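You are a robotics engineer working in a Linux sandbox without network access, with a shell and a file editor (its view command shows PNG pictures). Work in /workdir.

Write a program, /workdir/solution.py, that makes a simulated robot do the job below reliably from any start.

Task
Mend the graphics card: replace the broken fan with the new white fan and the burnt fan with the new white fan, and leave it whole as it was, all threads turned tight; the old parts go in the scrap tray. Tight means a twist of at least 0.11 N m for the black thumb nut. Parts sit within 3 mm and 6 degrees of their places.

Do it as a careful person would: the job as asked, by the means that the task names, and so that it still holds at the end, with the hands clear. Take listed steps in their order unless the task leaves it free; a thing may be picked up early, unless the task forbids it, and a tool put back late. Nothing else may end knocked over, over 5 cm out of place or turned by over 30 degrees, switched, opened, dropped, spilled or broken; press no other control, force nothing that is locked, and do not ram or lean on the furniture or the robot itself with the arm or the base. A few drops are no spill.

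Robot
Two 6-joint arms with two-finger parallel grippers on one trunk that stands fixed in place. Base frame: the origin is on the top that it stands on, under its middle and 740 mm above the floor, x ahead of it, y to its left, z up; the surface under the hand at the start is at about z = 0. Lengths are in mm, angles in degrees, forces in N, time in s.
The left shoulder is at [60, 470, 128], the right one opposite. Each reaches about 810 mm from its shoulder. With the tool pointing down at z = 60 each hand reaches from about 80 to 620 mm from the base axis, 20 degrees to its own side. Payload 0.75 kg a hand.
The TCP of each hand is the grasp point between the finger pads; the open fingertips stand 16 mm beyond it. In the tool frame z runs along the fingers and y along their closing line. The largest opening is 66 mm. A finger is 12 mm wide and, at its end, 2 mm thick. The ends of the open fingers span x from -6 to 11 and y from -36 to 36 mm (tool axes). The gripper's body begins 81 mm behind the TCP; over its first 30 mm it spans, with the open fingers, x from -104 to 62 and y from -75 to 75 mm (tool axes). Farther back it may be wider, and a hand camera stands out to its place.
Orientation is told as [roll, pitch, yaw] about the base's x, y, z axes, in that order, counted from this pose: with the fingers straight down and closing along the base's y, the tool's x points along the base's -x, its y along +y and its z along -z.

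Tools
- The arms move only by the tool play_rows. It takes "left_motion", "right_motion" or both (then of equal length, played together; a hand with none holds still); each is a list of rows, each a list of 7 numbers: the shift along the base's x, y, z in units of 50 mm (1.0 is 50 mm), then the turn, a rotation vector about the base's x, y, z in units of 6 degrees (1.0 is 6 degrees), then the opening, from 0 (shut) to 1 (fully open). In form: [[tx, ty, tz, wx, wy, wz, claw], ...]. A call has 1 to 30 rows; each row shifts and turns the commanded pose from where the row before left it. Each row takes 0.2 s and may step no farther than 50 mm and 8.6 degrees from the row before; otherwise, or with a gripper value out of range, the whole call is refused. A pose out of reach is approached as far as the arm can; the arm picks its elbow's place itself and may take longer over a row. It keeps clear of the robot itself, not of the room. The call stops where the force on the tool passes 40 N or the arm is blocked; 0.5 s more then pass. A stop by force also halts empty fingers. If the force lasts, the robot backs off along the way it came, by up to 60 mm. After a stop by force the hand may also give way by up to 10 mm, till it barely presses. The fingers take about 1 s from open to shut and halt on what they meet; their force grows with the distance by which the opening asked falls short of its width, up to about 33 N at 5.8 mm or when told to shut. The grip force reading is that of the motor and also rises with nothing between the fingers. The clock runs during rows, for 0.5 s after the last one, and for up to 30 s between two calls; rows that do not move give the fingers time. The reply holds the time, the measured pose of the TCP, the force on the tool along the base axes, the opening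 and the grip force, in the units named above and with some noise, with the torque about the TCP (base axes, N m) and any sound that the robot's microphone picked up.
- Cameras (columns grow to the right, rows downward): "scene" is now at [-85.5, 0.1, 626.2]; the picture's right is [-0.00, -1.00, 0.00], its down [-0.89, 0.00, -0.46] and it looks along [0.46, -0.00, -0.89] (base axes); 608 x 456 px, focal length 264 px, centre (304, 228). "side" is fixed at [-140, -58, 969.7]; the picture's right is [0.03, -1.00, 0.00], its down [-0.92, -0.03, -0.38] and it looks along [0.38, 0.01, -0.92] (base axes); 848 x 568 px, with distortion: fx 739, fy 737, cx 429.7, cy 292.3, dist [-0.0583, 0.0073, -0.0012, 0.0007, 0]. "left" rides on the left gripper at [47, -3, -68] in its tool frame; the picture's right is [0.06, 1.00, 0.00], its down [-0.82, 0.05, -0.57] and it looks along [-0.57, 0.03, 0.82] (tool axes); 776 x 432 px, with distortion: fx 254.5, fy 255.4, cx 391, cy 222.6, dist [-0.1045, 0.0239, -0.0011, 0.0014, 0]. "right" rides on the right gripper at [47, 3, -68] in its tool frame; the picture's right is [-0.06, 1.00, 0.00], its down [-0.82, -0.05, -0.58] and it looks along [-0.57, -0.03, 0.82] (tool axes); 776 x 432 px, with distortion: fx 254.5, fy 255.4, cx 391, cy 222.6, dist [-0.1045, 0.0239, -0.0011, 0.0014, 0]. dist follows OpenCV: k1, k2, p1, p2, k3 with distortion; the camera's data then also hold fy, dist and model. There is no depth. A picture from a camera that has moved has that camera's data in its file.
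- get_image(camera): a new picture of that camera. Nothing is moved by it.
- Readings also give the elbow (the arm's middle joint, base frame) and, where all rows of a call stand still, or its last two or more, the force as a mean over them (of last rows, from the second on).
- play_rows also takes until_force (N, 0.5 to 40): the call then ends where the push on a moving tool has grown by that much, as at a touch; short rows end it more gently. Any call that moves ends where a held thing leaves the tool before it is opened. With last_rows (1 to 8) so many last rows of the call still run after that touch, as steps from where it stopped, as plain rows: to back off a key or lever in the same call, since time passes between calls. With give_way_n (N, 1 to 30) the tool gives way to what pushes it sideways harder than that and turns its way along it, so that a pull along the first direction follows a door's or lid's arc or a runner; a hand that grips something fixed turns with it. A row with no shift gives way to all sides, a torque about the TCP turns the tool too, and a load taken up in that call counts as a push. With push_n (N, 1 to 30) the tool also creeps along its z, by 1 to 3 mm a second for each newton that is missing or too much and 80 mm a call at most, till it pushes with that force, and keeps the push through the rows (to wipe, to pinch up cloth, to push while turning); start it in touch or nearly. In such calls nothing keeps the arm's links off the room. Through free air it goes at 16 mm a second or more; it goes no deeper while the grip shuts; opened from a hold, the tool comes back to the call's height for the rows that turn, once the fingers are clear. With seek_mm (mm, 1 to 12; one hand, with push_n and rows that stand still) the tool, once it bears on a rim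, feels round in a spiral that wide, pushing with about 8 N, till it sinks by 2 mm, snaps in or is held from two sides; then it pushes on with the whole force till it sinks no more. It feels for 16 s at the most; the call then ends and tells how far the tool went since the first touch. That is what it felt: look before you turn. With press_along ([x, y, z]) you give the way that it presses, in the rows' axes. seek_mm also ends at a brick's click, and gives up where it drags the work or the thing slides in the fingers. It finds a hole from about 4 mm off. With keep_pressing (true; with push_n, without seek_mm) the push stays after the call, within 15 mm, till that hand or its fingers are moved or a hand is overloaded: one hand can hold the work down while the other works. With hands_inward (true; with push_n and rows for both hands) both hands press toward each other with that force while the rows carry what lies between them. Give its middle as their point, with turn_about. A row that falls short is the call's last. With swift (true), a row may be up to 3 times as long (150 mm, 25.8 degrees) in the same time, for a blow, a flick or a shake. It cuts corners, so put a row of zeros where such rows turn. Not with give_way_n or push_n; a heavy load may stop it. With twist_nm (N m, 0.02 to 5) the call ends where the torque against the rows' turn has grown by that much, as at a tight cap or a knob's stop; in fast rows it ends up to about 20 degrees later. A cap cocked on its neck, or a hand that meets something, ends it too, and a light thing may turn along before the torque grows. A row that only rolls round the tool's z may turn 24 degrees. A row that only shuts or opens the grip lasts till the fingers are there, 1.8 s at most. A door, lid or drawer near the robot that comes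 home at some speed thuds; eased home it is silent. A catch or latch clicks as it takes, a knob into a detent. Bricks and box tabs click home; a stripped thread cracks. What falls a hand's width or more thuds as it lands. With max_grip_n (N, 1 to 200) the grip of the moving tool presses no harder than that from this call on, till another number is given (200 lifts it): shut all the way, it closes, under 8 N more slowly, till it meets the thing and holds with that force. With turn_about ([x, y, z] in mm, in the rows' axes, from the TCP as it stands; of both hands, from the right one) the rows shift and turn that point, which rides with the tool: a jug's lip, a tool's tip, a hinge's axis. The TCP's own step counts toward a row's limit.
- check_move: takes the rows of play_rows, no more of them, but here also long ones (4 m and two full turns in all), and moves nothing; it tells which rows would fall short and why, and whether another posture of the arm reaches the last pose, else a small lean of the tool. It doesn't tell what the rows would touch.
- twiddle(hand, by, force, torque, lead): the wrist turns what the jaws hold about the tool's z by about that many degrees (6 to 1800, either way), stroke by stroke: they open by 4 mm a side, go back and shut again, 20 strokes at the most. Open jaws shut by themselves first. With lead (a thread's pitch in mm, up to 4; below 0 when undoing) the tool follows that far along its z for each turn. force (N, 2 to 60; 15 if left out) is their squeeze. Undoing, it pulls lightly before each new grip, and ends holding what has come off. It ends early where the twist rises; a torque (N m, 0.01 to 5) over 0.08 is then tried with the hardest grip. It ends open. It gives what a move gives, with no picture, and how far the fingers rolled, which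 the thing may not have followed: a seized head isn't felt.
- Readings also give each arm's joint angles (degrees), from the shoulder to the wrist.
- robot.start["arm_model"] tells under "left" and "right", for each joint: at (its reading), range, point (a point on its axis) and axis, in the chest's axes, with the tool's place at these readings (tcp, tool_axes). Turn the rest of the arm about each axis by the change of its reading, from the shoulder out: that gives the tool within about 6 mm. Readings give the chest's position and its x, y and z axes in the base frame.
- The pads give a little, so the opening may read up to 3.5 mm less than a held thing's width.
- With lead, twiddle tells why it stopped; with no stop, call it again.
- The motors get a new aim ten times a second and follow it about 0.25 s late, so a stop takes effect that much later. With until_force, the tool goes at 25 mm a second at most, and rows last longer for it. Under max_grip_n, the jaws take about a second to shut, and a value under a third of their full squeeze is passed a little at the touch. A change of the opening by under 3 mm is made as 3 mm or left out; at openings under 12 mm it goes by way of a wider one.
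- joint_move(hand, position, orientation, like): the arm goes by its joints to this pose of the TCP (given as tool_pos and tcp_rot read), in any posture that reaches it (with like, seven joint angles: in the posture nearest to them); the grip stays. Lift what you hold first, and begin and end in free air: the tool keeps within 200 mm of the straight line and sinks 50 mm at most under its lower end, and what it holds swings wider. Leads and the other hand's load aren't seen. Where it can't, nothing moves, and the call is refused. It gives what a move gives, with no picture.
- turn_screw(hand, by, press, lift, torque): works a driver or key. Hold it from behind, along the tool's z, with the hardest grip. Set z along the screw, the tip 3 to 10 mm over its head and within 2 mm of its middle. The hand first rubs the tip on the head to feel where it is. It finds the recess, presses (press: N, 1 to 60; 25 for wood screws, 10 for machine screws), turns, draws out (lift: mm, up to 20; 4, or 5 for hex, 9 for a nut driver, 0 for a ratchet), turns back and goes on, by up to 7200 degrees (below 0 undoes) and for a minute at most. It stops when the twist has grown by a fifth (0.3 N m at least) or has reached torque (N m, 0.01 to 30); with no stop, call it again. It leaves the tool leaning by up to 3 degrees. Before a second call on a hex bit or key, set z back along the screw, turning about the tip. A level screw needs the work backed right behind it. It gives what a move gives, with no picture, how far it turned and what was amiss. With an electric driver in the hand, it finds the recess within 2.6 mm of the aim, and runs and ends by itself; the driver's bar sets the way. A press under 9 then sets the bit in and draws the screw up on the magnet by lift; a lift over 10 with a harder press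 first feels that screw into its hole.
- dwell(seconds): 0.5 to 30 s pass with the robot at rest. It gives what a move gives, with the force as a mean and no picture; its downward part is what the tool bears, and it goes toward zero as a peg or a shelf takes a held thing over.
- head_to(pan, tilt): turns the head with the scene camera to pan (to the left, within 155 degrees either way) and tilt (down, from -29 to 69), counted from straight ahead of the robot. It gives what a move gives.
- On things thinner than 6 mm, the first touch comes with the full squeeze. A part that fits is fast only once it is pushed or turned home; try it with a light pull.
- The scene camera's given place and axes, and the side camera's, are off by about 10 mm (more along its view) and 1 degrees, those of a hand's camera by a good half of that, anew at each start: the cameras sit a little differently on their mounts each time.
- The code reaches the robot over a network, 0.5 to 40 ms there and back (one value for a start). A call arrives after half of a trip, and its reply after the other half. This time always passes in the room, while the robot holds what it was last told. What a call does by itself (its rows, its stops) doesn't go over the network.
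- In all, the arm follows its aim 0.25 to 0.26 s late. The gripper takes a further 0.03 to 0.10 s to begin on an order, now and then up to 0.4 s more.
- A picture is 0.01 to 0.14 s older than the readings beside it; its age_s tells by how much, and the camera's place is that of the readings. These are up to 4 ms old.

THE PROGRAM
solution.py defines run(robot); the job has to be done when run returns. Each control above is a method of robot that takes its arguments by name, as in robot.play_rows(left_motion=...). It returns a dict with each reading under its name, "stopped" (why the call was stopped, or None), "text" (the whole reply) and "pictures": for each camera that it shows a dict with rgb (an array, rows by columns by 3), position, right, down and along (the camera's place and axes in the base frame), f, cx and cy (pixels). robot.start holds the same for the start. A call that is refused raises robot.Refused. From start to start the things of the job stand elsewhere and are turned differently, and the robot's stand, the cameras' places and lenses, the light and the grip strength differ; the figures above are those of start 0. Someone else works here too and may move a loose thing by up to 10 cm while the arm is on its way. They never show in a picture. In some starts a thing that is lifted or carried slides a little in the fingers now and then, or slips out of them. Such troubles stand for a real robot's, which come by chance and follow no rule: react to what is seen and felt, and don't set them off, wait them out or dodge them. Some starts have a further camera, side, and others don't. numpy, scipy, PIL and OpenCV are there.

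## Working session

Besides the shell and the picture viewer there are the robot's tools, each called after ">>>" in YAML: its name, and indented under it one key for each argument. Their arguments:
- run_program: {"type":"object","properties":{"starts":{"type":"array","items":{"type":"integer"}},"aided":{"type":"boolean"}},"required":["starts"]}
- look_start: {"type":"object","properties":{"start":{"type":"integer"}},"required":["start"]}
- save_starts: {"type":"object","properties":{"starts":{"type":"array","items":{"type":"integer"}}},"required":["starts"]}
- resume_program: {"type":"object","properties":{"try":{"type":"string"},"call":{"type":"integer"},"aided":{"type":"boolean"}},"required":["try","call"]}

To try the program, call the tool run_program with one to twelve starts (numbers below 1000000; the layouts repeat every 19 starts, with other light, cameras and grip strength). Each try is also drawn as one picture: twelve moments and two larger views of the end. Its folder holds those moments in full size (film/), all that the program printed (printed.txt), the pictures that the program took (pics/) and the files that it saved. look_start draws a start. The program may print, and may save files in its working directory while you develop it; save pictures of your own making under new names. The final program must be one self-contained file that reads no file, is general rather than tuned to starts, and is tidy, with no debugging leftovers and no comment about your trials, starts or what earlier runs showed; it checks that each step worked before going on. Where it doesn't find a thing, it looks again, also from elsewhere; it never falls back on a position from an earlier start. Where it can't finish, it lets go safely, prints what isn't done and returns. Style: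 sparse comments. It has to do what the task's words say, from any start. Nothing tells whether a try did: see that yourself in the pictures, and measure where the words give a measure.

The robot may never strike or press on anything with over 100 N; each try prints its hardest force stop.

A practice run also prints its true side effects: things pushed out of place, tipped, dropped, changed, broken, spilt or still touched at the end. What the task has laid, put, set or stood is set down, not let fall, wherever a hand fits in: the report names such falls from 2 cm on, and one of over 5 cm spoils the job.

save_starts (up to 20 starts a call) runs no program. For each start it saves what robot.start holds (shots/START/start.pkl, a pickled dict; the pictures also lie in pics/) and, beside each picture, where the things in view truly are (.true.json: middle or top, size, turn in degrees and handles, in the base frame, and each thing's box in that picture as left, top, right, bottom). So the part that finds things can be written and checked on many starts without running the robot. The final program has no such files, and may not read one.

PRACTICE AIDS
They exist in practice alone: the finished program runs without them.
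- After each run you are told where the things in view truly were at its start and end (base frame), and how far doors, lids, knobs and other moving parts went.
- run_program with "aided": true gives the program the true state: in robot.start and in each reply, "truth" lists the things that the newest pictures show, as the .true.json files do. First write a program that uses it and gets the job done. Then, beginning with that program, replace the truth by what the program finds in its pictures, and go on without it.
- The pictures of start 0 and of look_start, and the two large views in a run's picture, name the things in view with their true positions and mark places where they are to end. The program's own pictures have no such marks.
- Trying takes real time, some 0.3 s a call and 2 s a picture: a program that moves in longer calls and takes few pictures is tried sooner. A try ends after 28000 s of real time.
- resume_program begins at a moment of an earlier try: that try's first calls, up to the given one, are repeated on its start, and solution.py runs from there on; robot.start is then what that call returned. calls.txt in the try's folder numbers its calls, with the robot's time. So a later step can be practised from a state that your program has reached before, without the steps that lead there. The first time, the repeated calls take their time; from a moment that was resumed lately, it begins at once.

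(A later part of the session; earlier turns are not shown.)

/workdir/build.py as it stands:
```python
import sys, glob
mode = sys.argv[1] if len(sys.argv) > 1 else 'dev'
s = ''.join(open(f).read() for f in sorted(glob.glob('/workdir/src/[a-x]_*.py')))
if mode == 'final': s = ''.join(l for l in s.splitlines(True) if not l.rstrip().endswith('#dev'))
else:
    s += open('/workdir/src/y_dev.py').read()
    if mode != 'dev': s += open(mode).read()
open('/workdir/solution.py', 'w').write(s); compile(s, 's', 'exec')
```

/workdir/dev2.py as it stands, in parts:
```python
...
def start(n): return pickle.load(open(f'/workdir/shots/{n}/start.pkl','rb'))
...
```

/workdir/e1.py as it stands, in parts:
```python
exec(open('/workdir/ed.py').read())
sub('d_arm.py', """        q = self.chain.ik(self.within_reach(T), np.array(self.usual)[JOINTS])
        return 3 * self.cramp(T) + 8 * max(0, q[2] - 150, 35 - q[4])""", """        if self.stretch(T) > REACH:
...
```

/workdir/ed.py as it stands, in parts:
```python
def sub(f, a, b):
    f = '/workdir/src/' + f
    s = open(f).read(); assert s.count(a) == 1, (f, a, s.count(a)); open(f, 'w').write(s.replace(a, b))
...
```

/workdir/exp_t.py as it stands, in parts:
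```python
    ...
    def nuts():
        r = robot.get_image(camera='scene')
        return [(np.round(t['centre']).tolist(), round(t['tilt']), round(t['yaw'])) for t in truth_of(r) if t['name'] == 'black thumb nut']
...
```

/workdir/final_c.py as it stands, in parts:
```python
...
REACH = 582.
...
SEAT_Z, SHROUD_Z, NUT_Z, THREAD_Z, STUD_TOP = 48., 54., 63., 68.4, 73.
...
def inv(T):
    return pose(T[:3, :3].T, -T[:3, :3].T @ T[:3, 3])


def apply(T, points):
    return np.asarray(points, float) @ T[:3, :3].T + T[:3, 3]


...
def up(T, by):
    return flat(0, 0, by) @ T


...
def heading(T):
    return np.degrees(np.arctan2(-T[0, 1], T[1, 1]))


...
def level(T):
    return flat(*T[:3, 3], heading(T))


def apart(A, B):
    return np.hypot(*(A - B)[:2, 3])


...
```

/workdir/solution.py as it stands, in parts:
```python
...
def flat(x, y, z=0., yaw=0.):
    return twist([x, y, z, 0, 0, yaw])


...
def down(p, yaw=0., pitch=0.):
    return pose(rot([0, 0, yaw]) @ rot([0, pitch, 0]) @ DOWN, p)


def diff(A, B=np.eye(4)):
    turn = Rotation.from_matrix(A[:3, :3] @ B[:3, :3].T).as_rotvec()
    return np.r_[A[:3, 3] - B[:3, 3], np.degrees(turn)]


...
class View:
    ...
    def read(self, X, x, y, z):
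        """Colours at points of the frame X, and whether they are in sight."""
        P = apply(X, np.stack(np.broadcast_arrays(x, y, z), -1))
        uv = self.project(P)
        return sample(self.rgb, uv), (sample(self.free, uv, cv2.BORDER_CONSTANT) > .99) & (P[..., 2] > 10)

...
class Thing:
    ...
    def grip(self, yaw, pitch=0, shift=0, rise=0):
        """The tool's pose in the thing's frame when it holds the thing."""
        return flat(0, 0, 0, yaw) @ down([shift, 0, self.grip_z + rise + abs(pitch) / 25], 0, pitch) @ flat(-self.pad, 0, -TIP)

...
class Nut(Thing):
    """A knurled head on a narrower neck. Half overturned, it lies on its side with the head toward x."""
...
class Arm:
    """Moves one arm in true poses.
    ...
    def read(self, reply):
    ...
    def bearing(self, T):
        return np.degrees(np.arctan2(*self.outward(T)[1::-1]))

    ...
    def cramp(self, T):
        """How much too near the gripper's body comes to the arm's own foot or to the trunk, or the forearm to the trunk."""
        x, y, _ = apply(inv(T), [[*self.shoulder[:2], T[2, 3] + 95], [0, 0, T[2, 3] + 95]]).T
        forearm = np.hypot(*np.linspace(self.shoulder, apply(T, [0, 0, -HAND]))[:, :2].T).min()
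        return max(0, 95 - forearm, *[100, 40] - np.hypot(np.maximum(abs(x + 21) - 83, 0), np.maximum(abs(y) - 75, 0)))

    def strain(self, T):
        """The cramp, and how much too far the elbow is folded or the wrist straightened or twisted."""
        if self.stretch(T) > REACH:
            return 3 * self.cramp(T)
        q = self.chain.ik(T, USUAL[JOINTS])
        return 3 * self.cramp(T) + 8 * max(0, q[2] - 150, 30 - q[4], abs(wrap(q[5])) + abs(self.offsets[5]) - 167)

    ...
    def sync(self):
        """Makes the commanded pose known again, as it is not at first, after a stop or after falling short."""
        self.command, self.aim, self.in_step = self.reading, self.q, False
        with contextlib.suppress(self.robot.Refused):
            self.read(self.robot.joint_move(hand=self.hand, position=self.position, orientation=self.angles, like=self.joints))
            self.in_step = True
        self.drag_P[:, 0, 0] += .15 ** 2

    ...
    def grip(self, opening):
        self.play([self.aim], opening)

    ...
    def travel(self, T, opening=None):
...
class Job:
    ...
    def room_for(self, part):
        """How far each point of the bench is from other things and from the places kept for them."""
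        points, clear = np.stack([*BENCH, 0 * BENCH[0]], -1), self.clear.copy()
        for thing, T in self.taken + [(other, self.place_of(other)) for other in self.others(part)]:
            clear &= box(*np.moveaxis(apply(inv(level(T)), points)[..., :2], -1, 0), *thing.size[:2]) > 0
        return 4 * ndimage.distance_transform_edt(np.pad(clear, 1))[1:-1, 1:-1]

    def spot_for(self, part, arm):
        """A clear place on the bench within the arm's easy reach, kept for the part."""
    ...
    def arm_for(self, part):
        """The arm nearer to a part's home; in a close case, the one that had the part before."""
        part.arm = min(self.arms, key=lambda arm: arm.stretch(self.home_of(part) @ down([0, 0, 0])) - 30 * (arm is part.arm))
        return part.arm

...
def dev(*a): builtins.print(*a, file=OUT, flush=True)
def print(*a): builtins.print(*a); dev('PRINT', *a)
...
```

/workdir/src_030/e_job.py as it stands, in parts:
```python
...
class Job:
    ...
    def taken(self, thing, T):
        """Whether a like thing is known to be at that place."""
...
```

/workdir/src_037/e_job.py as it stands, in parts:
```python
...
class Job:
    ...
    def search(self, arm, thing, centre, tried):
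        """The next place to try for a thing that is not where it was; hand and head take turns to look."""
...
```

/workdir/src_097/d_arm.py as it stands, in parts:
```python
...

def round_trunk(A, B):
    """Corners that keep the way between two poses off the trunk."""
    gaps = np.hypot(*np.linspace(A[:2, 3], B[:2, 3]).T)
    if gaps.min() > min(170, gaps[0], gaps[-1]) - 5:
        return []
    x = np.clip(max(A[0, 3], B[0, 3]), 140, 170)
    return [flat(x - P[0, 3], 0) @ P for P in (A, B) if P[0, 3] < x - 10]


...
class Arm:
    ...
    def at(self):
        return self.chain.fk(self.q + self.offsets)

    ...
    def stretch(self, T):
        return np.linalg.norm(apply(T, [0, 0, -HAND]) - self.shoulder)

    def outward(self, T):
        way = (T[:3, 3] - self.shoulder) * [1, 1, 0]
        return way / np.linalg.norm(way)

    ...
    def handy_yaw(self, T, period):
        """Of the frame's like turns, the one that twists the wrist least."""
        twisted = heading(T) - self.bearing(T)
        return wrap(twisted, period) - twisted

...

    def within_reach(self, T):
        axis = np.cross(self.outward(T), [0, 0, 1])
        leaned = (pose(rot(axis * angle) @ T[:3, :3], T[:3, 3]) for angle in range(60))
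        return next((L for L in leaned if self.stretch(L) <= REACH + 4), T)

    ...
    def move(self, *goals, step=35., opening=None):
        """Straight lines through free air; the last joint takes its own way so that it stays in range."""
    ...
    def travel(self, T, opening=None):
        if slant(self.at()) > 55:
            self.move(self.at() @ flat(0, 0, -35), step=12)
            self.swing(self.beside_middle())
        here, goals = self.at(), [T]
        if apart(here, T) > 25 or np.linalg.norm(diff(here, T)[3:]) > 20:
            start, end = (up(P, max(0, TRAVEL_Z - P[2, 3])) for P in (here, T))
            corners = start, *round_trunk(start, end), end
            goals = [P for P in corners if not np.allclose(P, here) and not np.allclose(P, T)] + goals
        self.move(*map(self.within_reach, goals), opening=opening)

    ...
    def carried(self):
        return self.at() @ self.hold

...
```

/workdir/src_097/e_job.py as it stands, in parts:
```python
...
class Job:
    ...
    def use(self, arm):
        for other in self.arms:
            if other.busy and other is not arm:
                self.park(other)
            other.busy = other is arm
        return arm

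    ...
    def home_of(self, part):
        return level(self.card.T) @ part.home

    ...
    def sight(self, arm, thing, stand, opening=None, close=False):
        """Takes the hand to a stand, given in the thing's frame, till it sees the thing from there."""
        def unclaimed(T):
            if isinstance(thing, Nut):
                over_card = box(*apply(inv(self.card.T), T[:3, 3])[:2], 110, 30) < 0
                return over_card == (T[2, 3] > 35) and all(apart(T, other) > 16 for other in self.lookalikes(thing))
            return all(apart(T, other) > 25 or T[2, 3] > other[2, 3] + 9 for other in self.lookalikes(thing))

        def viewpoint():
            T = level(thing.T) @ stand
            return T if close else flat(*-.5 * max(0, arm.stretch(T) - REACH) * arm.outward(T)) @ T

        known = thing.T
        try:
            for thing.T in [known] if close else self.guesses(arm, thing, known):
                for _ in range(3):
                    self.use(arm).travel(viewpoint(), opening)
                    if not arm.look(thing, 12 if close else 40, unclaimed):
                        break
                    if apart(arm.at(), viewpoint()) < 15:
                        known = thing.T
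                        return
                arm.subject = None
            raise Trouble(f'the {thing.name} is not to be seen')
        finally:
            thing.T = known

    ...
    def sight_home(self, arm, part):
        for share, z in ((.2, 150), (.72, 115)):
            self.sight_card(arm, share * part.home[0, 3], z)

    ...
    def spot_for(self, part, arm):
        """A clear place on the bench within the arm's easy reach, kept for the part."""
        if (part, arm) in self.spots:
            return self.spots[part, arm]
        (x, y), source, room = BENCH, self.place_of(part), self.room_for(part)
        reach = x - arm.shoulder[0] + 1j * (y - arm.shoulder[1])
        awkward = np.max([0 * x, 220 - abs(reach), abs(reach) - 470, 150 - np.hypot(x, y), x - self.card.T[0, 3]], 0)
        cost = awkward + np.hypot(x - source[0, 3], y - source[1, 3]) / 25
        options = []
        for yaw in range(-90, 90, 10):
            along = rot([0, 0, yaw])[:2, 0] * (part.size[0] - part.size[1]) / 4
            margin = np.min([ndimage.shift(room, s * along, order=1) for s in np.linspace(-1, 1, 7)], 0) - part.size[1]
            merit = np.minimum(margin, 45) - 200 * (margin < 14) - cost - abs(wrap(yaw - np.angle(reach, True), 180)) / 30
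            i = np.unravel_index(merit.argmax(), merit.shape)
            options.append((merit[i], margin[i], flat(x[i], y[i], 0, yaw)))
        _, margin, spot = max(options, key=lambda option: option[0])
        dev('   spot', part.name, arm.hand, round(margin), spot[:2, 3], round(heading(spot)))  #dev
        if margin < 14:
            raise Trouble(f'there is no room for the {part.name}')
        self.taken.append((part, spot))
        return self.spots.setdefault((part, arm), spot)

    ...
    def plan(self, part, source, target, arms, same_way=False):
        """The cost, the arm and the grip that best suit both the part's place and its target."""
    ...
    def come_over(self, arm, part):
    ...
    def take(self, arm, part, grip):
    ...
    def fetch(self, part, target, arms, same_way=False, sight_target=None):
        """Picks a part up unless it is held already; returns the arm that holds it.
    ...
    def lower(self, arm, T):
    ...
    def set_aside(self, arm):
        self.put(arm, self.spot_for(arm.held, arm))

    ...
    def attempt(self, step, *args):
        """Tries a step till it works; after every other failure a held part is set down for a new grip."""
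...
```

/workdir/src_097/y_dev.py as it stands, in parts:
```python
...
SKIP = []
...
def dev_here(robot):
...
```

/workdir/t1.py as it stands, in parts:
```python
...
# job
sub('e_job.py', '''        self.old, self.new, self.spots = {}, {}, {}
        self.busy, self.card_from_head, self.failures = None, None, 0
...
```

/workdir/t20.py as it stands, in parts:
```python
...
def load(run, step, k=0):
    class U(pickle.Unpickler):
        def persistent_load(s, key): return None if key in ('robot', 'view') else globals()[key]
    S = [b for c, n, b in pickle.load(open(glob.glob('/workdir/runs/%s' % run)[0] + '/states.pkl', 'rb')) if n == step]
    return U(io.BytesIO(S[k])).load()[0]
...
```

```bash
cd /workdir && cat > t22.py <<'E'
import pickle, glob, io, sys, os
os.chdir('/tmp')
exec(open('/workdir/solution.py').read())
class U(pickle.Unpickler):
    def persistent_load(s, k): return None if k in ('robot', 'view') else globals()[k]
done = {}
for f in sorted(glob.glob('/workdir/runs/*/states.pkl'), reverse=True):
    s = int(f.split('start')[-1].split('/')[0])
    if s % 19 in done: continue
    st = [b for c, n, b in pickle.load(open(f, 'rb')) if n == 'take_off_nut']
    if not st: continue
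    job, name, args = U(io.BytesIO(st[0])).load()
    if not hasattr(job, 'clear') or not job.card.nuts[0].seated: continue
    done[s % 19] = job
for k in sorted(done):
    job = done[k]
    old = [T for p, T in job.taken[1:4]]
    job.spots, job.taken = {}, [(job.card, job.card.T)]
    out = []
    for part in (job.card.shroud, *job.card.nuts):
        arm = job.arm_for(part); room = job.room_for(part); T = job.spot_for(part, arm)
        i = (np.round((T[:2, 3] - [-120, -560]) / 4)).astype(int)
        out.append('%s (%4d,%4d) r%3d reach%3d room%3d' % (arm.hand[0], *T[:2, 3], np.hypot(*T[:2, 3]), np.hypot(*(T[:2, 3] - arm.shoulder[:2])), room[i[0], i[1]]))
    builtins.print('%2d' % k, job.card.T[:2, 3].round(), ' | '.join(out))
E
python3 t22.py
```

```text
 0 [245. -37.] r ( 112,-160) r195 reach314 room 85 | l ( 116,  96) r150 reach378 room 56 | r (  28,-148) r150 reach323 room 56
 1 [255.  52.] l ( 120, 136) r181 reach339 room 76 | l (  36, 148) r152 reach322 room 56 | r ( 140, -56) r150 reach421 room 56
 2 [214.  35.] l (  92, 172) r195 reach299 room 98 | l ( 176, 240) r297 reach257 room 55 | r ( 120,-144) r187 reach331 room 54
 3 [225.  21.] l (  92, 168) r191 reach303 room 82 | l (   8, 152) r152 reach322 room 56 | r ( 148,-164) r220 reach318 room 55
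 4 [129. -31.] r (  -4,-208) r208 reach269 room 76 | l ( 100, 168) r195 reach304 room 56 | r (  96,-232) r251 reach240 room 56
 5 [145. -32.] r (   0,-212) r212 reach264 room 72 | l (  60, 148) r159 reach322 room 54 | r (  92,-228) r245 reach244 room 56
 6 [222. -61.] r (  92,-176) r198 reach295 room 90 | l ( 108, 116) r158 reach357 room 54 | r (   8,-164) r164 reach310 room 56
 7 [170. 148.] l (  44, 204) r208 reach266 room 78 | l ( -24, 260) r261 reach226 room 54 | l ( -36, 204) r207 reach283 room 46
 8 [218. 164.] l (  76, 188) r202 reach282 room 76 | l (  -4, 164) r164 reach312 room 54 | l (  -8, 224) r224 reach255 room 48
 9 [206. -59.] r (  76,-184) r199 reach286 room 84 | l ( 104, 124) r161 reach348 room 55 | r ( 164,-264) r310 reach230 room 55
10 [163. 120.] l (  40, 204) r207 reach266 room 79 | l ( -28, 252) r253 reach235 room 48 | l ( -32, 200) r202 reach285 room 41
11 [251.  29.] l ( 120, 136) r181 reach339 room 89 | l (  36, 148) r152 reach322 room 56 | r ( 124,-132) r181 reach344 room 54
12 [155.  26.] l (  36, 200) r203 reach270 room 77 | l ( -28, 248) r249 reach238 room 44 | r (  96,-168) r193 reach304 room 54
13 [191.  26.] l (  44, 208) r212 reach262 room 83 | l ( 128, 216) r251 reach262 room 52 | r ( 100,-124) r159 reach348 room 54
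14 [182. -14.] r (  68,-200) r211 reach270 room 93 | l ( 120, 176) r213 reach300 room 54 | r (  -8,-152) r152 reach325 room 48
15 [227.  23.] l (  52, 196) r202 reach274 room 94 | l ( 120, 184) r219 reach292 room 40 | r ( 144, -92) r170 reach387 room 54
16 [244. -87.] r ( 108,-164) r196 reach309 room 80 | l ( 136,  88) r161 reach389 room 54 | r (  24,-192) r193 reach280 room 56
17 [221.  53.] l (  64, 204) r213 reach265 room 81 | l ( 136, 228) r265 reach253 room 40 | r ( 124, -88) r152 reach387 room 56
18 [272. -98.] r ( 128,-116) r172 reach360 room 84 | l ( 268, 100) r286 reach424 room 53 | r (  40,-248) r251 reach222 room 54
```

```bash
cd /workdir && python3 - <<'E'
from ed import *
sub('e_job.py', """        awkward = np.max([0 * x, 220 - abs(reach), abs(reach) - 470, 150 - np.hypot(x, y), x - self.card.T[0, 3]], 0)
        cost = awkward + np.hypot(x - source[0, 3], y - source[1, 3]) / 25
""", """        awkward = np.max([0 * x, 220 - abs(reach), abs(reach) - 470, 150 - np.hypot(x, y), x - self.card.T[0, 3]], 0)
        by_trunk = np.maximum(0, 210 - np.hypot(x, y)) * isinstance(part, Nut)
        cost = awkward + by_trunk / 3 + np.hypot(x - source[0, 3], y - source[1, 3]) / 25
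""")
E
python3 build.py && python3 t22.py
```

```text
 0 [245. -37.] r ( 112,-160) r195 reach314 room 85 | l ( 148, 152) r212 reach330 room 55 | r (  28,-208) r209 reach263 room 56
 1 [255.  52.] l ( 120, 136) r181 reach339 room 76 | l (  36, 208) r211 reach263 room 56 | r ( 160,-136) r209 reach348 room 55
 2 [214.  35.] l (  92, 172) r195 reach299 room 98 | l ( 176, 240) r297 reach257 room 55 | r ( 108,-180) r209 reach293 room 56
 3 [225.  21.] l (  92, 168) r191 reach303 room 82 | l (   0, 212) r212 reach264 room 54 | r ( 148,-164) r220 reach318 room 55
 4 [129. -31.] r (  -4,-208) r208 reach269 room 76 | l ( 112, 180) r212 reach294 room 59 | r (  96,-232) r251 reach240 room 56
 5 [145. -32.] r (   0,-212) r212 reach264 room 72 | l (  68, 200) r211 reach270 room 56 | r (  92,-228) r245 reach244 room 56
 6 [222. -61.] r (  92,-176) r198 reach295 room 90 | l (  96, 188) r211 reach284 room 56 | r (   8,-212) r212 reach263 room 56
 7 [170. 148.] l (  44, 204) r208 reach266 room 78 | l ( -24, 260) r261 reach226 room 54 | l ( -36, 204) r207 reach283 room 46
 8 [218. 164.] l (  76, 188) r202 reach282 room 76 | l (  -8, 208) r208 reach270 room 52 | l ( -12, 260) r260 reach222 room 44
 9 [206. -59.] r (  76,-184) r199 reach286 room 84 | l (  80, 196) r211 reach274 room 56 | r ( 164,-264) r310 reach230 room 55
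10 [163. 120.] l (  40, 204) r207 reach266 room 79 | l ( -28, 252) r253 reach235 room 48 | l ( -32, 200) r202 reach285 room 41
11 [251.  29.] l ( 120, 136) r181 reach339 room 89 | l (  36, 208) r211 reach262 room 56 | r (  76,-196) r210 reach274 room 56
12 [155.  26.] l (  36, 200) r203 reach270 room 77 | l ( -28, 248) r249 reach238 room 44 | r (  84,-196) r213 reach275 room 56
13 [191.  26.] l (  44, 208) r212 reach262 room 83 | l ( 128, 216) r251 reach262 room 52 | r ( 140,-176) r224 reach304 room 54
14 [182. -14.] r (  68,-200) r211 reach270 room 93 | l ( 120, 176) r213 reach300 room 54 | r (  -8,-212) r212 reach266 room 48
15 [227.  23.] l (  52, 196) r202 reach274 room 94 | l ( 120, 184) r219 reach292 room 40 | r (  84,-192) r209 reach279 room 54
16 [244. -87.] r ( 108,-164) r196 reach309 room 80 | l ( 124, 172) r212 reach304 room 54 | r (  24,-212) r213 reach260 room 56
17 [221.  53.] l (  64, 204) r213 reach265 room 81 | l ( 136, 228) r265 reach253 room 40 | r (  96,-188) r211 reach284 room 56
18 [272. -98.] r ( 128,-116) r172 reach360 room 84 | l ( 268, 100) r286 reach424 room 53 | r (  40,-248) r251 reach222 room 54
```

```bash
cd /workdir && cat > t23.py <<'E'
import pickle, glob, io, sys, os, collections
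os.chdir('/tmp')
exec(open('/workdir/solution.py').read())
class A: pass
res = collections.defaultdict(list)
for f in sorted(glob.glob('/workdir/runs/09[346]*/log.pkl') + glob.glob('/workdir/runs/100*/log.pkl')):
    for e in pickle.load(open(f, 'rb')):
        if 'thing' in e:
            a = A(); a.shoulder = np.array([60, 470 if e['h'] == 'left' else -470, 128.])
            res[e['thing']].append((round(float(Arm.cramp(a, e['at']))), f.split('/')[-2], e['at'][:3, 3].round().tolist()))
for k, v in res.items():
    v.sort(reverse=True); builtins.print(k, len(v), sum(c > 2 for c, *_ in v), v[:5])
E
python3 t23.py
cat > exp_k.py <<'E'

def main(robot):
    robot.start['pictures'] = robot.get_image(camera='right')['pictures']
    arm = Arm(robot, 'right'); arm.sync()
    arm.travel(down([30, -230, 140], 90), opening=.47)
    arm.sync()
    nut = Nut('n')
    res = []
    for (x, y) in [(40, -350), (40, -330), (30, -310), (30, -290), (140, -350), (-40, -330)]:
      for z in (0, 110):
        for dyaw in (0, 90, 150):
            for pitch in (-36, -24, -12, 0, 12, 24, 36):
                T = flat(x, y, z, arm.bearing(flat(x, y)) + dyaw) @ nut.grip(0, pitch)
                d = diff(T, arm.reading)
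                r = robot.check_move(right_motion=[(d / [50, 50, 50, 6, 6, 6]).tolist() + [.47]])
                try: st = arm.strain(T)
                except Trouble: st = 999
                res.append(((x, y, z, dyaw), st, r['text']))
    for key, grp in itertools.groupby(res, lambda r: r[0]):
        import re
        dev('%-22s' % str(key), ' '.join('%4s%-1s(%3d)' % (round(float(m.group(1))) if (m := re.search(r'short by ([\d.]+) mm', t)) else '.', 'B' if 'body' in t else 'R' if m else '', st) for _, st, t in grp))
    dev(set(re.sub(r'[\d.-]+', '#', r[2]) for r in res))
E
python3 build.py exp_k.py
```

```text
graphics card 826 2 [(16, '094_start102', [132.0, 74.0, 115.0]), (11, '094_start102', [138.0, 69.0, 113.0]), (0, '100_start234', [239.0, -138.0, 136.0]), (0, '100_start234', [235.0, -119.0, 117.0]), (0, '100_start234', [233.0, -117.0, 117.0])]
scrap tray 118 0 [(0, '100_start234', [247.0, -348.0, 152.0]), (0, '100_start234', [238.0, -350.0, 151.0]), (0, '100_start234', [238.0, -352.0, 149.0]), (0, '100_start234', [237.0, -352.0, 149.0]), (0, '100_start233', [200.0, -297.0, 151.0])]
new fan 205 25 [(27, '096_start84', [221.0, 443.0, 120.0]), (26, '096_start143', [-8.0, 134.0, 115.0]), (25, '096_start143', [-8.0, 134.0, 113.0]), (25, '094_start84', [223.0, 442.0, 122.0]), (24, '096_start143', [-5.0, 133.0, 112.0])]
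shroud 63 3 [(38, '096_start124', [203.0, -82.0, 220.0]), (15, '096_start124', [214.0, -55.0, 214.0]), (3, '093_start94', [110.0, -105.0, 134.0]), (1, '093_start94', [107.0, -117.0, 40.0]), (0, '100_start234', [93.0, -163.0, 116.0])]
thumb nut 107 9 [(40, '096_start103', [35.0, 97.0, 113.0]), (18, '093_start157', [64.0, 129.0, 111.0]), (10, '093_start90', [-9.0, -139.0, 112.0]), (8, '096_start122', [-5.0, 141.0, 112.0]), (5, '096_start115', [34.0, 136.0, 116.0])]
```

>>> resume_program:
  try: "097_start234"
  call: 3

```text
start 234: the program ran to its end; ended at 11 s after 256 calls; force stops 0; side effects: none; picture: runs/101_start234/film.png
truly, at the start (base frame, mm): clamped graphics card middle [222.0, -61.0, 36.0], turned -78.0 degrees; white fan middle [208.0, 263.0, 10.0], turned -97.0 degrees; white fan middle [222.0, -61.0, 54.0], turned -78.0 degrees; white fan middle [197.0, 179.0, 10.0], turned -97.0 degrees; red shroud middle [222.0, -61.0, 59.0], turned -78.0 degrees; black thumb nut middle [202.0, 35.0, 72.0], turned -78.0 degrees; black thumb nut middle [242.0, -158.0, 72.0], turned -78.0 degrees; broken fan middle [210.0, -5.0, 54.0], turned -78.0 degrees; burnt fan middle [234.0, -118.0, 54.0], turned -78.0 degrees; vga scrap top [238.0, -354.0, 4.0], turned -69.0 degrees; graphics card leaflet middle [488.0, 14.0, 133.0], turned -98.0 degrees; scrap tray middle [238.0, -354.0, 14.0], turned -69.0 degrees; spares tray middle [203.0, 221.0, 6.0], turned -97.0 degrees; yellow cloth middle [293.0, -687.0, 18.0], its own corners [[178.0, -702.0, 2.0], [280.0, -682.0, 1.0], [345.0, -609.0, 6.0], [255.0, -739.0, 2.0]], 22% lying open
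truly, at the end (base frame, mm): clamped graphics card middle [222.0, -61.0, 36.0], turned -78.0 degrees; white fan middle [208.0, 263.0, 10.0], turned -97.0 degrees; white fan middle [222.0, -61.0, 54.0], turned -78.0 degrees; white fan middle [197.0, 179.0, 10.0], turned -97.0 degrees; red shroud middle [222.0, -61.0, 59.0], turned -78.0 degrees; black thumb nut middle [202.0, 35.0, 72.0], turned -78.0 degrees; black thumb nut middle [242.0, -158.0, 72.0], turned -78.0 degrees; broken fan middle [210.0, -5.0, 54.0], turned -78.0 degrees; burnt fan middle [234.0, -118.0, 54.0], turned -78.0 degrees; vga scrap top [238.0, -354.0, 4.0], turned -69.0 degrees; orange staff t-shirt middle [327.0, 597.0, 48.0], its own corners (two of the hem, then the upper outer ends) [[336.0, 503.0, 8.0], [308.0, 607.0, 6.0], [457.0, 517.0, 16.0], [268.0, 528.0, 5.0]], the middle of its top edge [360.0, 708.0, 8.0], 12% lying open; wash basket middle [350.0, 605.0, 35.0], turned -90.0 degrees; scrap tray middle [238.0, -354.0, 14.0], turned -69.0 degrees; spares tray middle [203.0, 221.0, 6.0], turned -97.0 degrees
```

```bash
cd /workdir && cat $(ls -d runs/1*_start234 | tail -1)/dev.txt | cut -c1-900
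```

```text
(40, -350, 0, 0)         56B(548)   47B(488)   37B(347)   25B(216)    8B( 99)    . ( 19)    . (  1)
(40, -350, 0, 90)        45B(208)   48B(232)   48B(249)   48B(255)   47B(249)   46B(232)   44B(207)
(40, -350, 0, 150)        . (200)    . (194)   37B(280)   48B(391)   54B(441)   60B(479)   64B(502)
(40, -350, 110, 0)        . (402)    . (324)    . (197)    . (121)    . ( 60)    . ( 19)    . (  1)
(40, -350, 110, 90)       . (160)    . (160)    . (160)    . (160)    . (160)    . (160)    . (160)
(40, -350, 110, 150)      . (167)    . (190)    . (234)    . (295)    . (300)    . (327)   13B(359)
(40, -330, 0, 0)         42B(545)   30B(419)   17B(268)    . (131)    . ( 13)    . (  0)    . (  0)
(40, -330, 0, 90)        17B(126)   16B(149)   18B(165)   21B(170)   24B(165)   25B(149)   23B(126)
(40, -330, 0, 150)        . (151)    . (143)    . (202)   27B(314)   39B(419)   46B(463)   50B(494)
(40, -330, 110, 0)        . (377)    . (262)    . (139)    . ( 61)    . (  2)    . (  0)    . (  0)
(40, -330, 110, 90)       . (100)    . (100)    . (100)    . (100)    . (100)    . (100)    . (100)
(40, -330, 110, 150)      . (125)    . (143)    . (184)    . (244)    . (300)    . (318)    . (355)
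(30, -310, 0, 0)         38B(510)   24B(339)   11B(180)    . ( 40)    . (  0)    . (  0)    . (  0)
(30, -310, 0, 90)         5B( 37)    4B( 58)    . ( 72)    . ( 77)    . ( 72)    9B( 58)    8B( 37)
(30, -310, 0, 150)        . ( 98)    . ( 92)    . (128)    . (228)   15B(355)   30B(422)   37B(460)
(30, -310, 110, 0)        . (352)    . (192)    . ( 76)    . (  0)    . (  0)    . (  0)    . (  0)
(30, -310, 110, 90)       . ( 36)    . ( 36)    . ( 36)    . ( 36)    . ( 36)    . ( 36)    . ( 36)
(30, -310, 110, 150)      . ( 80)    . ( 92)    . (128)    . (187)    . (261)    . (286)    . (328)
(30, -290, 0, 0)         36B(443)   23B(262)    6B( 97)    . ( 13)    . (  0)    . (  0)    . (  0)
(30, -290, 0, 90)         . (  0)    . (  0)    . (  8)    . ( 13)    . (  8)    . (  0)    . (  0)
(30, -290, 0, 150)        . ( 46)    . ( 41)    . ( 74)    . (144)    4B(271)   17B(370)   34B(413)
(30, -290, 110, 0)        . (295)    . (125)    . ( 18)    . (  0)    . (  0)    . (  0)    . (  0)
(30, -290, 110, 90)       . (  0)    . (  0)    . (  0)    . (  0)    . (  0)    . (  0)    . (  0)
(30, -290, 110, 150)      . ( 35)    . ( 41)    . ( 74)    . (130)    . (203)    . (251)    . (288)
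(140, -350, 0, 0)        58B(543)   46B(408)   30B(256)    . (119)    . (  6)    . (  0)    . (  0)
(140, -350, 0, 90)       61B(115)   53B(137)   45B(152)   37B(158)   30B(152)   20B(137)   24B(114)
(140, -350, 0, 150)       . (144)    . (136)   23B(190)   34B(303)   39B(416)   53B(460)   58B(493)
(140, -350, 110, 0)       . (376)    . (253)    . (131)    . ( 53)    . (  0)    . (  0)    . (  0)
(140, -350, 110, 90)      . ( 92)    . ( 92)    . ( 92)    . ( 92)    . ( 92)    . ( 92)    . ( 92)
(140, -350, 110, 150)     . (119)    . (136)    . (176)    . (237)    . (300)    . (316)    . (354)
(-40, -330, 0, 0)        45B(480)   31B(303)   13B(141)    . ( 28)    . (  0)    . (  0)    . (  0)
(-40, -330, 0, 90)        5B(  9)    8B( 18)    . ( 32)    . ( 37)   12B( 32)   18B( 18)   33B(  9)
(-40, -330, 0, 150)      19R( 74)   22R( 68)   25R(103)   28R(189)   32R(316)   50B(398)   57B(438)
(-40, -330, 110, 0)       . (326)    . (161)    . ( 49)    . (  0)    . (  0)    . (  0)    . (  0)
(-40, -330, 110, 90)      . (  9)    . (  9)    . (  9)    . (  9)    . (  9)    . (  9)    . (  9)
(-40, -330, 110, 150)    15R( 59)   17R( 68)   19R(103)   21R(161)   23R(234)   25R(267)   28R(310)
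{'right hand would fall short: row # (row #: joint # at its end (# is at the shoulder); short by # mm and # degrees; no clear posture reaches the last pose from here; it does with the tool turned by [#, #, #] degrees about the base axes)', 'every row is in reach', "right hand would fall short: row # (row #: the arm would meet the robot's body; short by # mm and # degrees; no clear posture reaches the last pose from here)", "right hand would fall short: row # (row #: the arm would meet the robot's body; short by # mm and # degrees; no clear posture reaches the last pose from here; it does with the tool turned by [#, #, #] degrees about the base axes)", 'right hand would fall short: row # (row #: joint # at its end (# is at the shoulder); short by # mm and # degrees; another posture of the arm reaches the last pose)'}
```

```bash
cd /workdir && python3 - <<'E'
from ed import *
sub('d_arm.py', '''def round_trunk(A, B):
''', '''def off_trunk(T):
    """The shift from a pose by the trunk to where the hand has room to turn."""
    gap = np.hypot(*T[:2, 3])
    return flat(*T[:2, 3] * (150 / gap - 1) * (gap < 125))


def round_trunk(A, B):
''')
sub('d_arm.py', '''    def within_reach(self, T):
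''', '''    def relief(self, T):
        """The shift that brings a viewpoint in from far out, or away from the trunk."""
        return off_trunk(T) if self.cramp(T) > 20 else flat(*-.5 * max(0, self.stretch(T) - REACH) * self.outward(T))

    def within_reach(self, T):
''')
sub('d_arm.py', '''            corners = start, *round_trunk(start, end), end
            goals = [P for P in corners if not np.allclose(P, here) and not np.allclose(P, T)] + goals
''', '''            out, back = off_trunk(start) @ start, off_trunk(end) @ end
            corners = here, start, out, *round_trunk(out, back), back, end, T
            goals = [B for A, B in itertools.pairwise(corners) if not np.allclose(A, B)]
''')
sub('e_job.py', '''        def viewpoint():
            T = level(thing.T) @ stand
            return T if close else flat(*-.5 * max(0, arm.stretch(T) - REACH) * arm.outward(T)) @ T

''', '')
sub('e_job.py', '''                    self.use(arm).travel(viewpoint(), opening)
''', '''                    aside = np.eye(4) if close else arm.relief(level(thing.T) @ stand)
                    self.use(arm).travel(aside @ level(thing.T) @ stand, opening)
''')
sub('e_job.py', '''apart(arm.at(), viewpoint()) < 15''', '''apart(arm.at(), aside @ level(thing.T) @ stand) < 15''')
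E
cat > exp_m.py <<'E'

PLACES = {234: [(-25, -85), (40, -80), (0, -72), (45, -325), (-50, -130), (85, -20)],
          233: [(30, 80), (-20, 95), (50, 330), (0, 75)]}
def stage(job, nut, xy):
    arm = job.arm_for(nut); job.failures = 0
    job.come_over(arm, nut)
    target = flat(*xy)
    _, _, want = job.plan(nut, target, job.spot_for(nut, arm), [arm])
    pitch = min(range(-39, 40, 3), key=lambda p: abs(nut.grip(heading(want), p) - want).max())
    job.take(arm, nut, nut.grip(arm.handy_yaw(nut.T, 15), pitch))
    T = target @ flat(0, 0, 0, heading(want) - heading(inv(arm.hold)))
    arm.travel(up(T @ inv(arm.hold), 40)); job.lower(arm, T)
    dev('STAGED', xy, pitch, nut.T[:2, 3].round())
    job.use(None)
    nut.T = job.spot_for(nut, arm); arm.subject = None
def main(robot):
    job = dev_here(robot); nut = SKIP[1][0]; SKIP.clear()
    arm = job.arm_for(nut)
    job.spots.pop((nut, arm)); job.taken = [t for t in job.taken if t[0] is not nut and t[0] is not job.card.shroud]
    def trial():
        a = job.fetch(nut, job.home_of(nut), [arm]); job.sight_home(a, nut)
        start = flat(*apply(job.home_of(nut), [0, 0, THREAD_Z - NUT_Z]), heading(a.carried()))
        a.move(up(start @ inv(a.hold), 14)); job.set_aside(a)
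    places = PLACES[job.dev_start]
    for xy in places:
        if not job.attempt(stage, job, nut, xy): break
        t = arm.r['time_s']
        ok = job.attempt(job.put_on_nut, nut) if xy == places[-1] else job.attempt(trial)
        print('RESULT', xy, ok, 'failures', job.failures, 'time', round(arm.r['time_s'] - t))
        if not ok: break
    job.attempt(job.leave)
_ds = dev_state
def dev_state(job, name, args):
    if name not in ('stage', 'trial'): _ds(job, name, args)
E
python3 build.py exp_m.py; python3 -c "import sys; print(sys.version)"; grep -A1 'STEP put_on_nut' runs/100_start23[34]/dev.txt; for s in 233 234; do awk '$2>565 && $2<720 && /get_image/' runs/100_start$s/calls.txt | tr '\n' ';'; echo; done
```

```text
3.13.15 (main, Aug  5 2026, 12:25:43) [GCC 15.3.0]
runs/100_start233/dev.txt:STEP put_on_nut thumb nut t 507.1
runs/100_start233/dev.txt-   call 392
--
runs/100_start233/dev.txt:STEP put_on_nut thumb nut t 639.8
runs/100_start233/dev.txt-   call 506
--
runs/100_start234/dev.txt:STEP put_on_nut thumb nut t 523.5
runs/100_start234/dev.txt-   call 417
--
runs/100_start234/dev.txt:STEP put_on_nut thumb nut t 663.5
runs/100_start234/dev.txt-   call 539
509 648.0 s get_image;511 649.5 s get_image;523 664.0 s get_image;525 665.3 s get_image;527 666.6 s get_image;534 674.4 s get_image;536 675.5 s get_image;
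542 671.9 s get_image;544 673.3 s get_image;551 683.4 s get_image;553 684.6 s get_image;555 685.9 s get_image;561 693.0 s get_image;563 694.1 s get_image;
```

>>> resume_program:
  try: "100_start234"
  call: 539
  aided: true

```text
start 234: the program ran to its end; ended at 835 s after 117 calls; force stops 0; side effects: none; picture: runs/102_start234/film.png
truly, at the start (base frame, mm): clamped graphics card middle [222.0, -61.0, 36.0], turned -78.0 degrees; white fan middle [208.0, 263.0, 10.0], turned -97.0 degrees; white fan middle [222.0, -61.0, 54.0], turned -78.0 degrees; white fan middle [197.0, 179.0, 10.0], turned -97.0 degrees; red shroud middle [222.0, -61.0, 59.0], turned -78.0 degrees; black thumb nut middle [202.0, 35.0, 72.0], turned -78.0 degrees; black thumb nut middle [242.0, -158.0, 72.0], turned -78.0 degrees; broken fan middle [210.0, -5.0, 54.0], turned -78.0 degrees; burnt fan middle [234.0, -118.0, 54.0], turned -78.0 degrees; vga scrap top [238.0, -354.0, 4.0], turned -69.0 degrees; graphics card leaflet middle [488.0, 14.0, 133.0], turned -98.0 degrees; scrap tray middle [238.0, -354.0, 14.0], turned -69.0 degrees; spares tray middle [203.0, 221.0, 6.0], turned -97.0 degrees; yellow cloth middle [293.0, -687.0, 18.0], its own corners [[178.0, -702.0, 2.0], [280.0, -682.0, 1.0], [345.0, -609.0, 6.0], [255.0, -739.0, 2.0]], 22% lying open
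truly, at the end (base frame, mm): clamped graphics card middle [222.0, -61.0, 36.0], turned -78.0 degrees; white fan middle [210.0, -5.0, 54.0], turned -78.0 degrees; white fan middle [222.0, -61.0, 54.0], turned -78.0 degrees; white fan middle [234.0, -118.0, 54.0], turned -78.0 degrees; red shroud middle [222.0, -61.0, 59.0], turned -78.0 degrees; black thumb nut middle [201.0, 36.0, 72.0], turned -16.0 degrees; black thumb nut middle [-29.0, -75.0, 9.0], turned 177.0 degrees; broken fan middle [226.0, -316.0, 10.0], turned -69.0 degrees; burnt fan middle [254.0, -389.0, 10.0], turned -70.0 degrees; vga scrap top [239.0, -354.0, 4.0], turned -69.0 degrees; orange staff t-shirt middle [327.0, 597.0, 48.0], its own corners (two of the hem, then the upper outer ends) [[336.0, 503.0, 8.0], [308.0, 607.0, 6.0], [457.0, 517.0, 16.0], [268.0, 528.0, 5.0]], the middle of its top edge [360.0, 708.0, 8.0], 12% lying open; scrap tray middle [239.0, -354.0, 14.0], turned -69.0 degrees; wash basket middle [350.0, 605.0, 35.0], turned -90.0 degrees; yellow cloth middle [293.0, -687.0, 18.0], its own corners [[178.0, -702.0, 2.0], [280.0, -682.0, 1.0], [345.0, -609.0, 6.0], [255.0, -739.0, 2.0]], 22% lying open; spares tray middle [203.0, 221.0, 6.0], turned -97.0 degrees
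trial: the thumb nut is not to be seen
trial: the thumb nut is not to be seen
trial: the thumb nut is not to be seen
trial: the thumb nut is not to be seen
trial: the thumb nut is not to be seen
trial: the thumb nut is not to be seen
trial: the thumb nut is not to be seen
trial: the thumb nut is not to be seen
RESULT (-25, -85) False failures 7 time 126
```

>>> resume_program:
  try: "100_start233"
  call: 392
  aided: true

```text
start 233: the program ran to its end; ended at 1042 s after 346 calls; force stops 0; side effects: none; picture: runs/103_start233/film.png
truly, at the start (base frame, mm): clamped graphics card middle [158.0, -24.0, 36.0], turned -96.0 degrees; white fan middle [194.0, 311.0, 10.0], turned -96.0 degrees; white fan middle [158.0, -24.0, 54.0], turned -96.0 degrees; white fan middle [203.0, 227.0, 10.0], turned 165.0 degrees; red shroud middle [158.0, -24.0, 59.0], turned -96.0 degrees; black thumb nut middle [168.0, 75.0, 72.0], turned -96.0 degrees; black thumb nut middle [148.0, -122.0, 72.0], turned -96.0 degrees; broken fan middle [164.0, 34.0, 54.0], turned -96.0 degrees; burnt fan middle [152.0, -82.0, 54.0], turned -96.0 degrees; vga scrap top [192.0, -297.0, 4.0], turned -113.0 degrees; graphics card leaflet middle [427.0, 120.0, 133.0], turned -108.0 degrees; scrap tray middle [192.0, -297.0, 14.0], turned -113.0 degrees; spares tray middle [190.0, 269.0, 6.0], turned -96.0 degrees
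truly, at the end (base frame, mm): clamped graphics card middle [158.0, -24.0, 36.0], turned -96.0 degrees; white fan middle [164.0, 33.0, 54.0], turned -96.0 degrees; white fan middle [158.0, -24.0, 54.0], turned -96.0 degrees; white fan middle [152.0, -82.0, 54.0], turned -96.0 degrees; red shroud middle [158.0, -23.0, 59.0], turned -95.0 degrees; black thumb nut middle [15.0, 69.0, 9.0], turned 128.0 degrees; black thumb nut middle [92.0, -224.0, 9.0], turned -3.0 degrees; broken fan middle [207.0, -267.0, 10.0], turned -113.0 degrees; burnt fan middle [176.0, -333.0, 10.0], turned -114.0 degrees; vga scrap top [192.0, -297.0, 4.0], turned -113.0 degrees; orange staff t-shirt middle [327.0, 647.0, 48.0], its own corners (two of the hem, then the upper outer ends) [[336.0, 553.0, 8.0], [308.0, 657.0, 6.0], [457.0, 567.0, 16.0], [268.0, 578.0, 5.0]], the middle of its top edge [360.0, 758.0, 8.0], 12% lying open; wash basket middle [350.0, 655.0, 35.0], turned -90.0 degrees; scrap tray middle [192.0, -297.0, 14.0], turned -113.0 degrees; yellow cloth middle [293.0, -637.0, 18.0], its own corners [[178.0, -652.0, 2.0], [280.0, -632.0, 1.0], [345.0, -559.0, 6.0], [255.0, -689.0, 2.0]], 22% lying open; spares tray middle [190.0, 269.0, 6.0], turned -96.0 degrees; graphics card leaflet middle [427.0, 120.0, 133.0], turned -108.0 degrees
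RESULT (30, 80) True failures 0 time 44
RESULT (-20, 95) True failures 0 time 64
RESULT (50, 330) True failures 0 time 44
put_on_nut: the thumb nut is not to be seen
put_on_nut: the thumb nut is not to be seen
put_on_nut: the thumb nut is not to be seen
put_on_nut: the thumb nut is not to be seen
put_on_nut: the thumb nut is not to be seen
put_on_nut: the thumb nut is not to be seen
put_on_nut: the hand does not get to its place
put_on_nut: the hand does not get to its place
RESULT (0, 75) False failures 7 time 219
leave: the arm falls far short of its aim
leave: the arm falls far short of its aim
```

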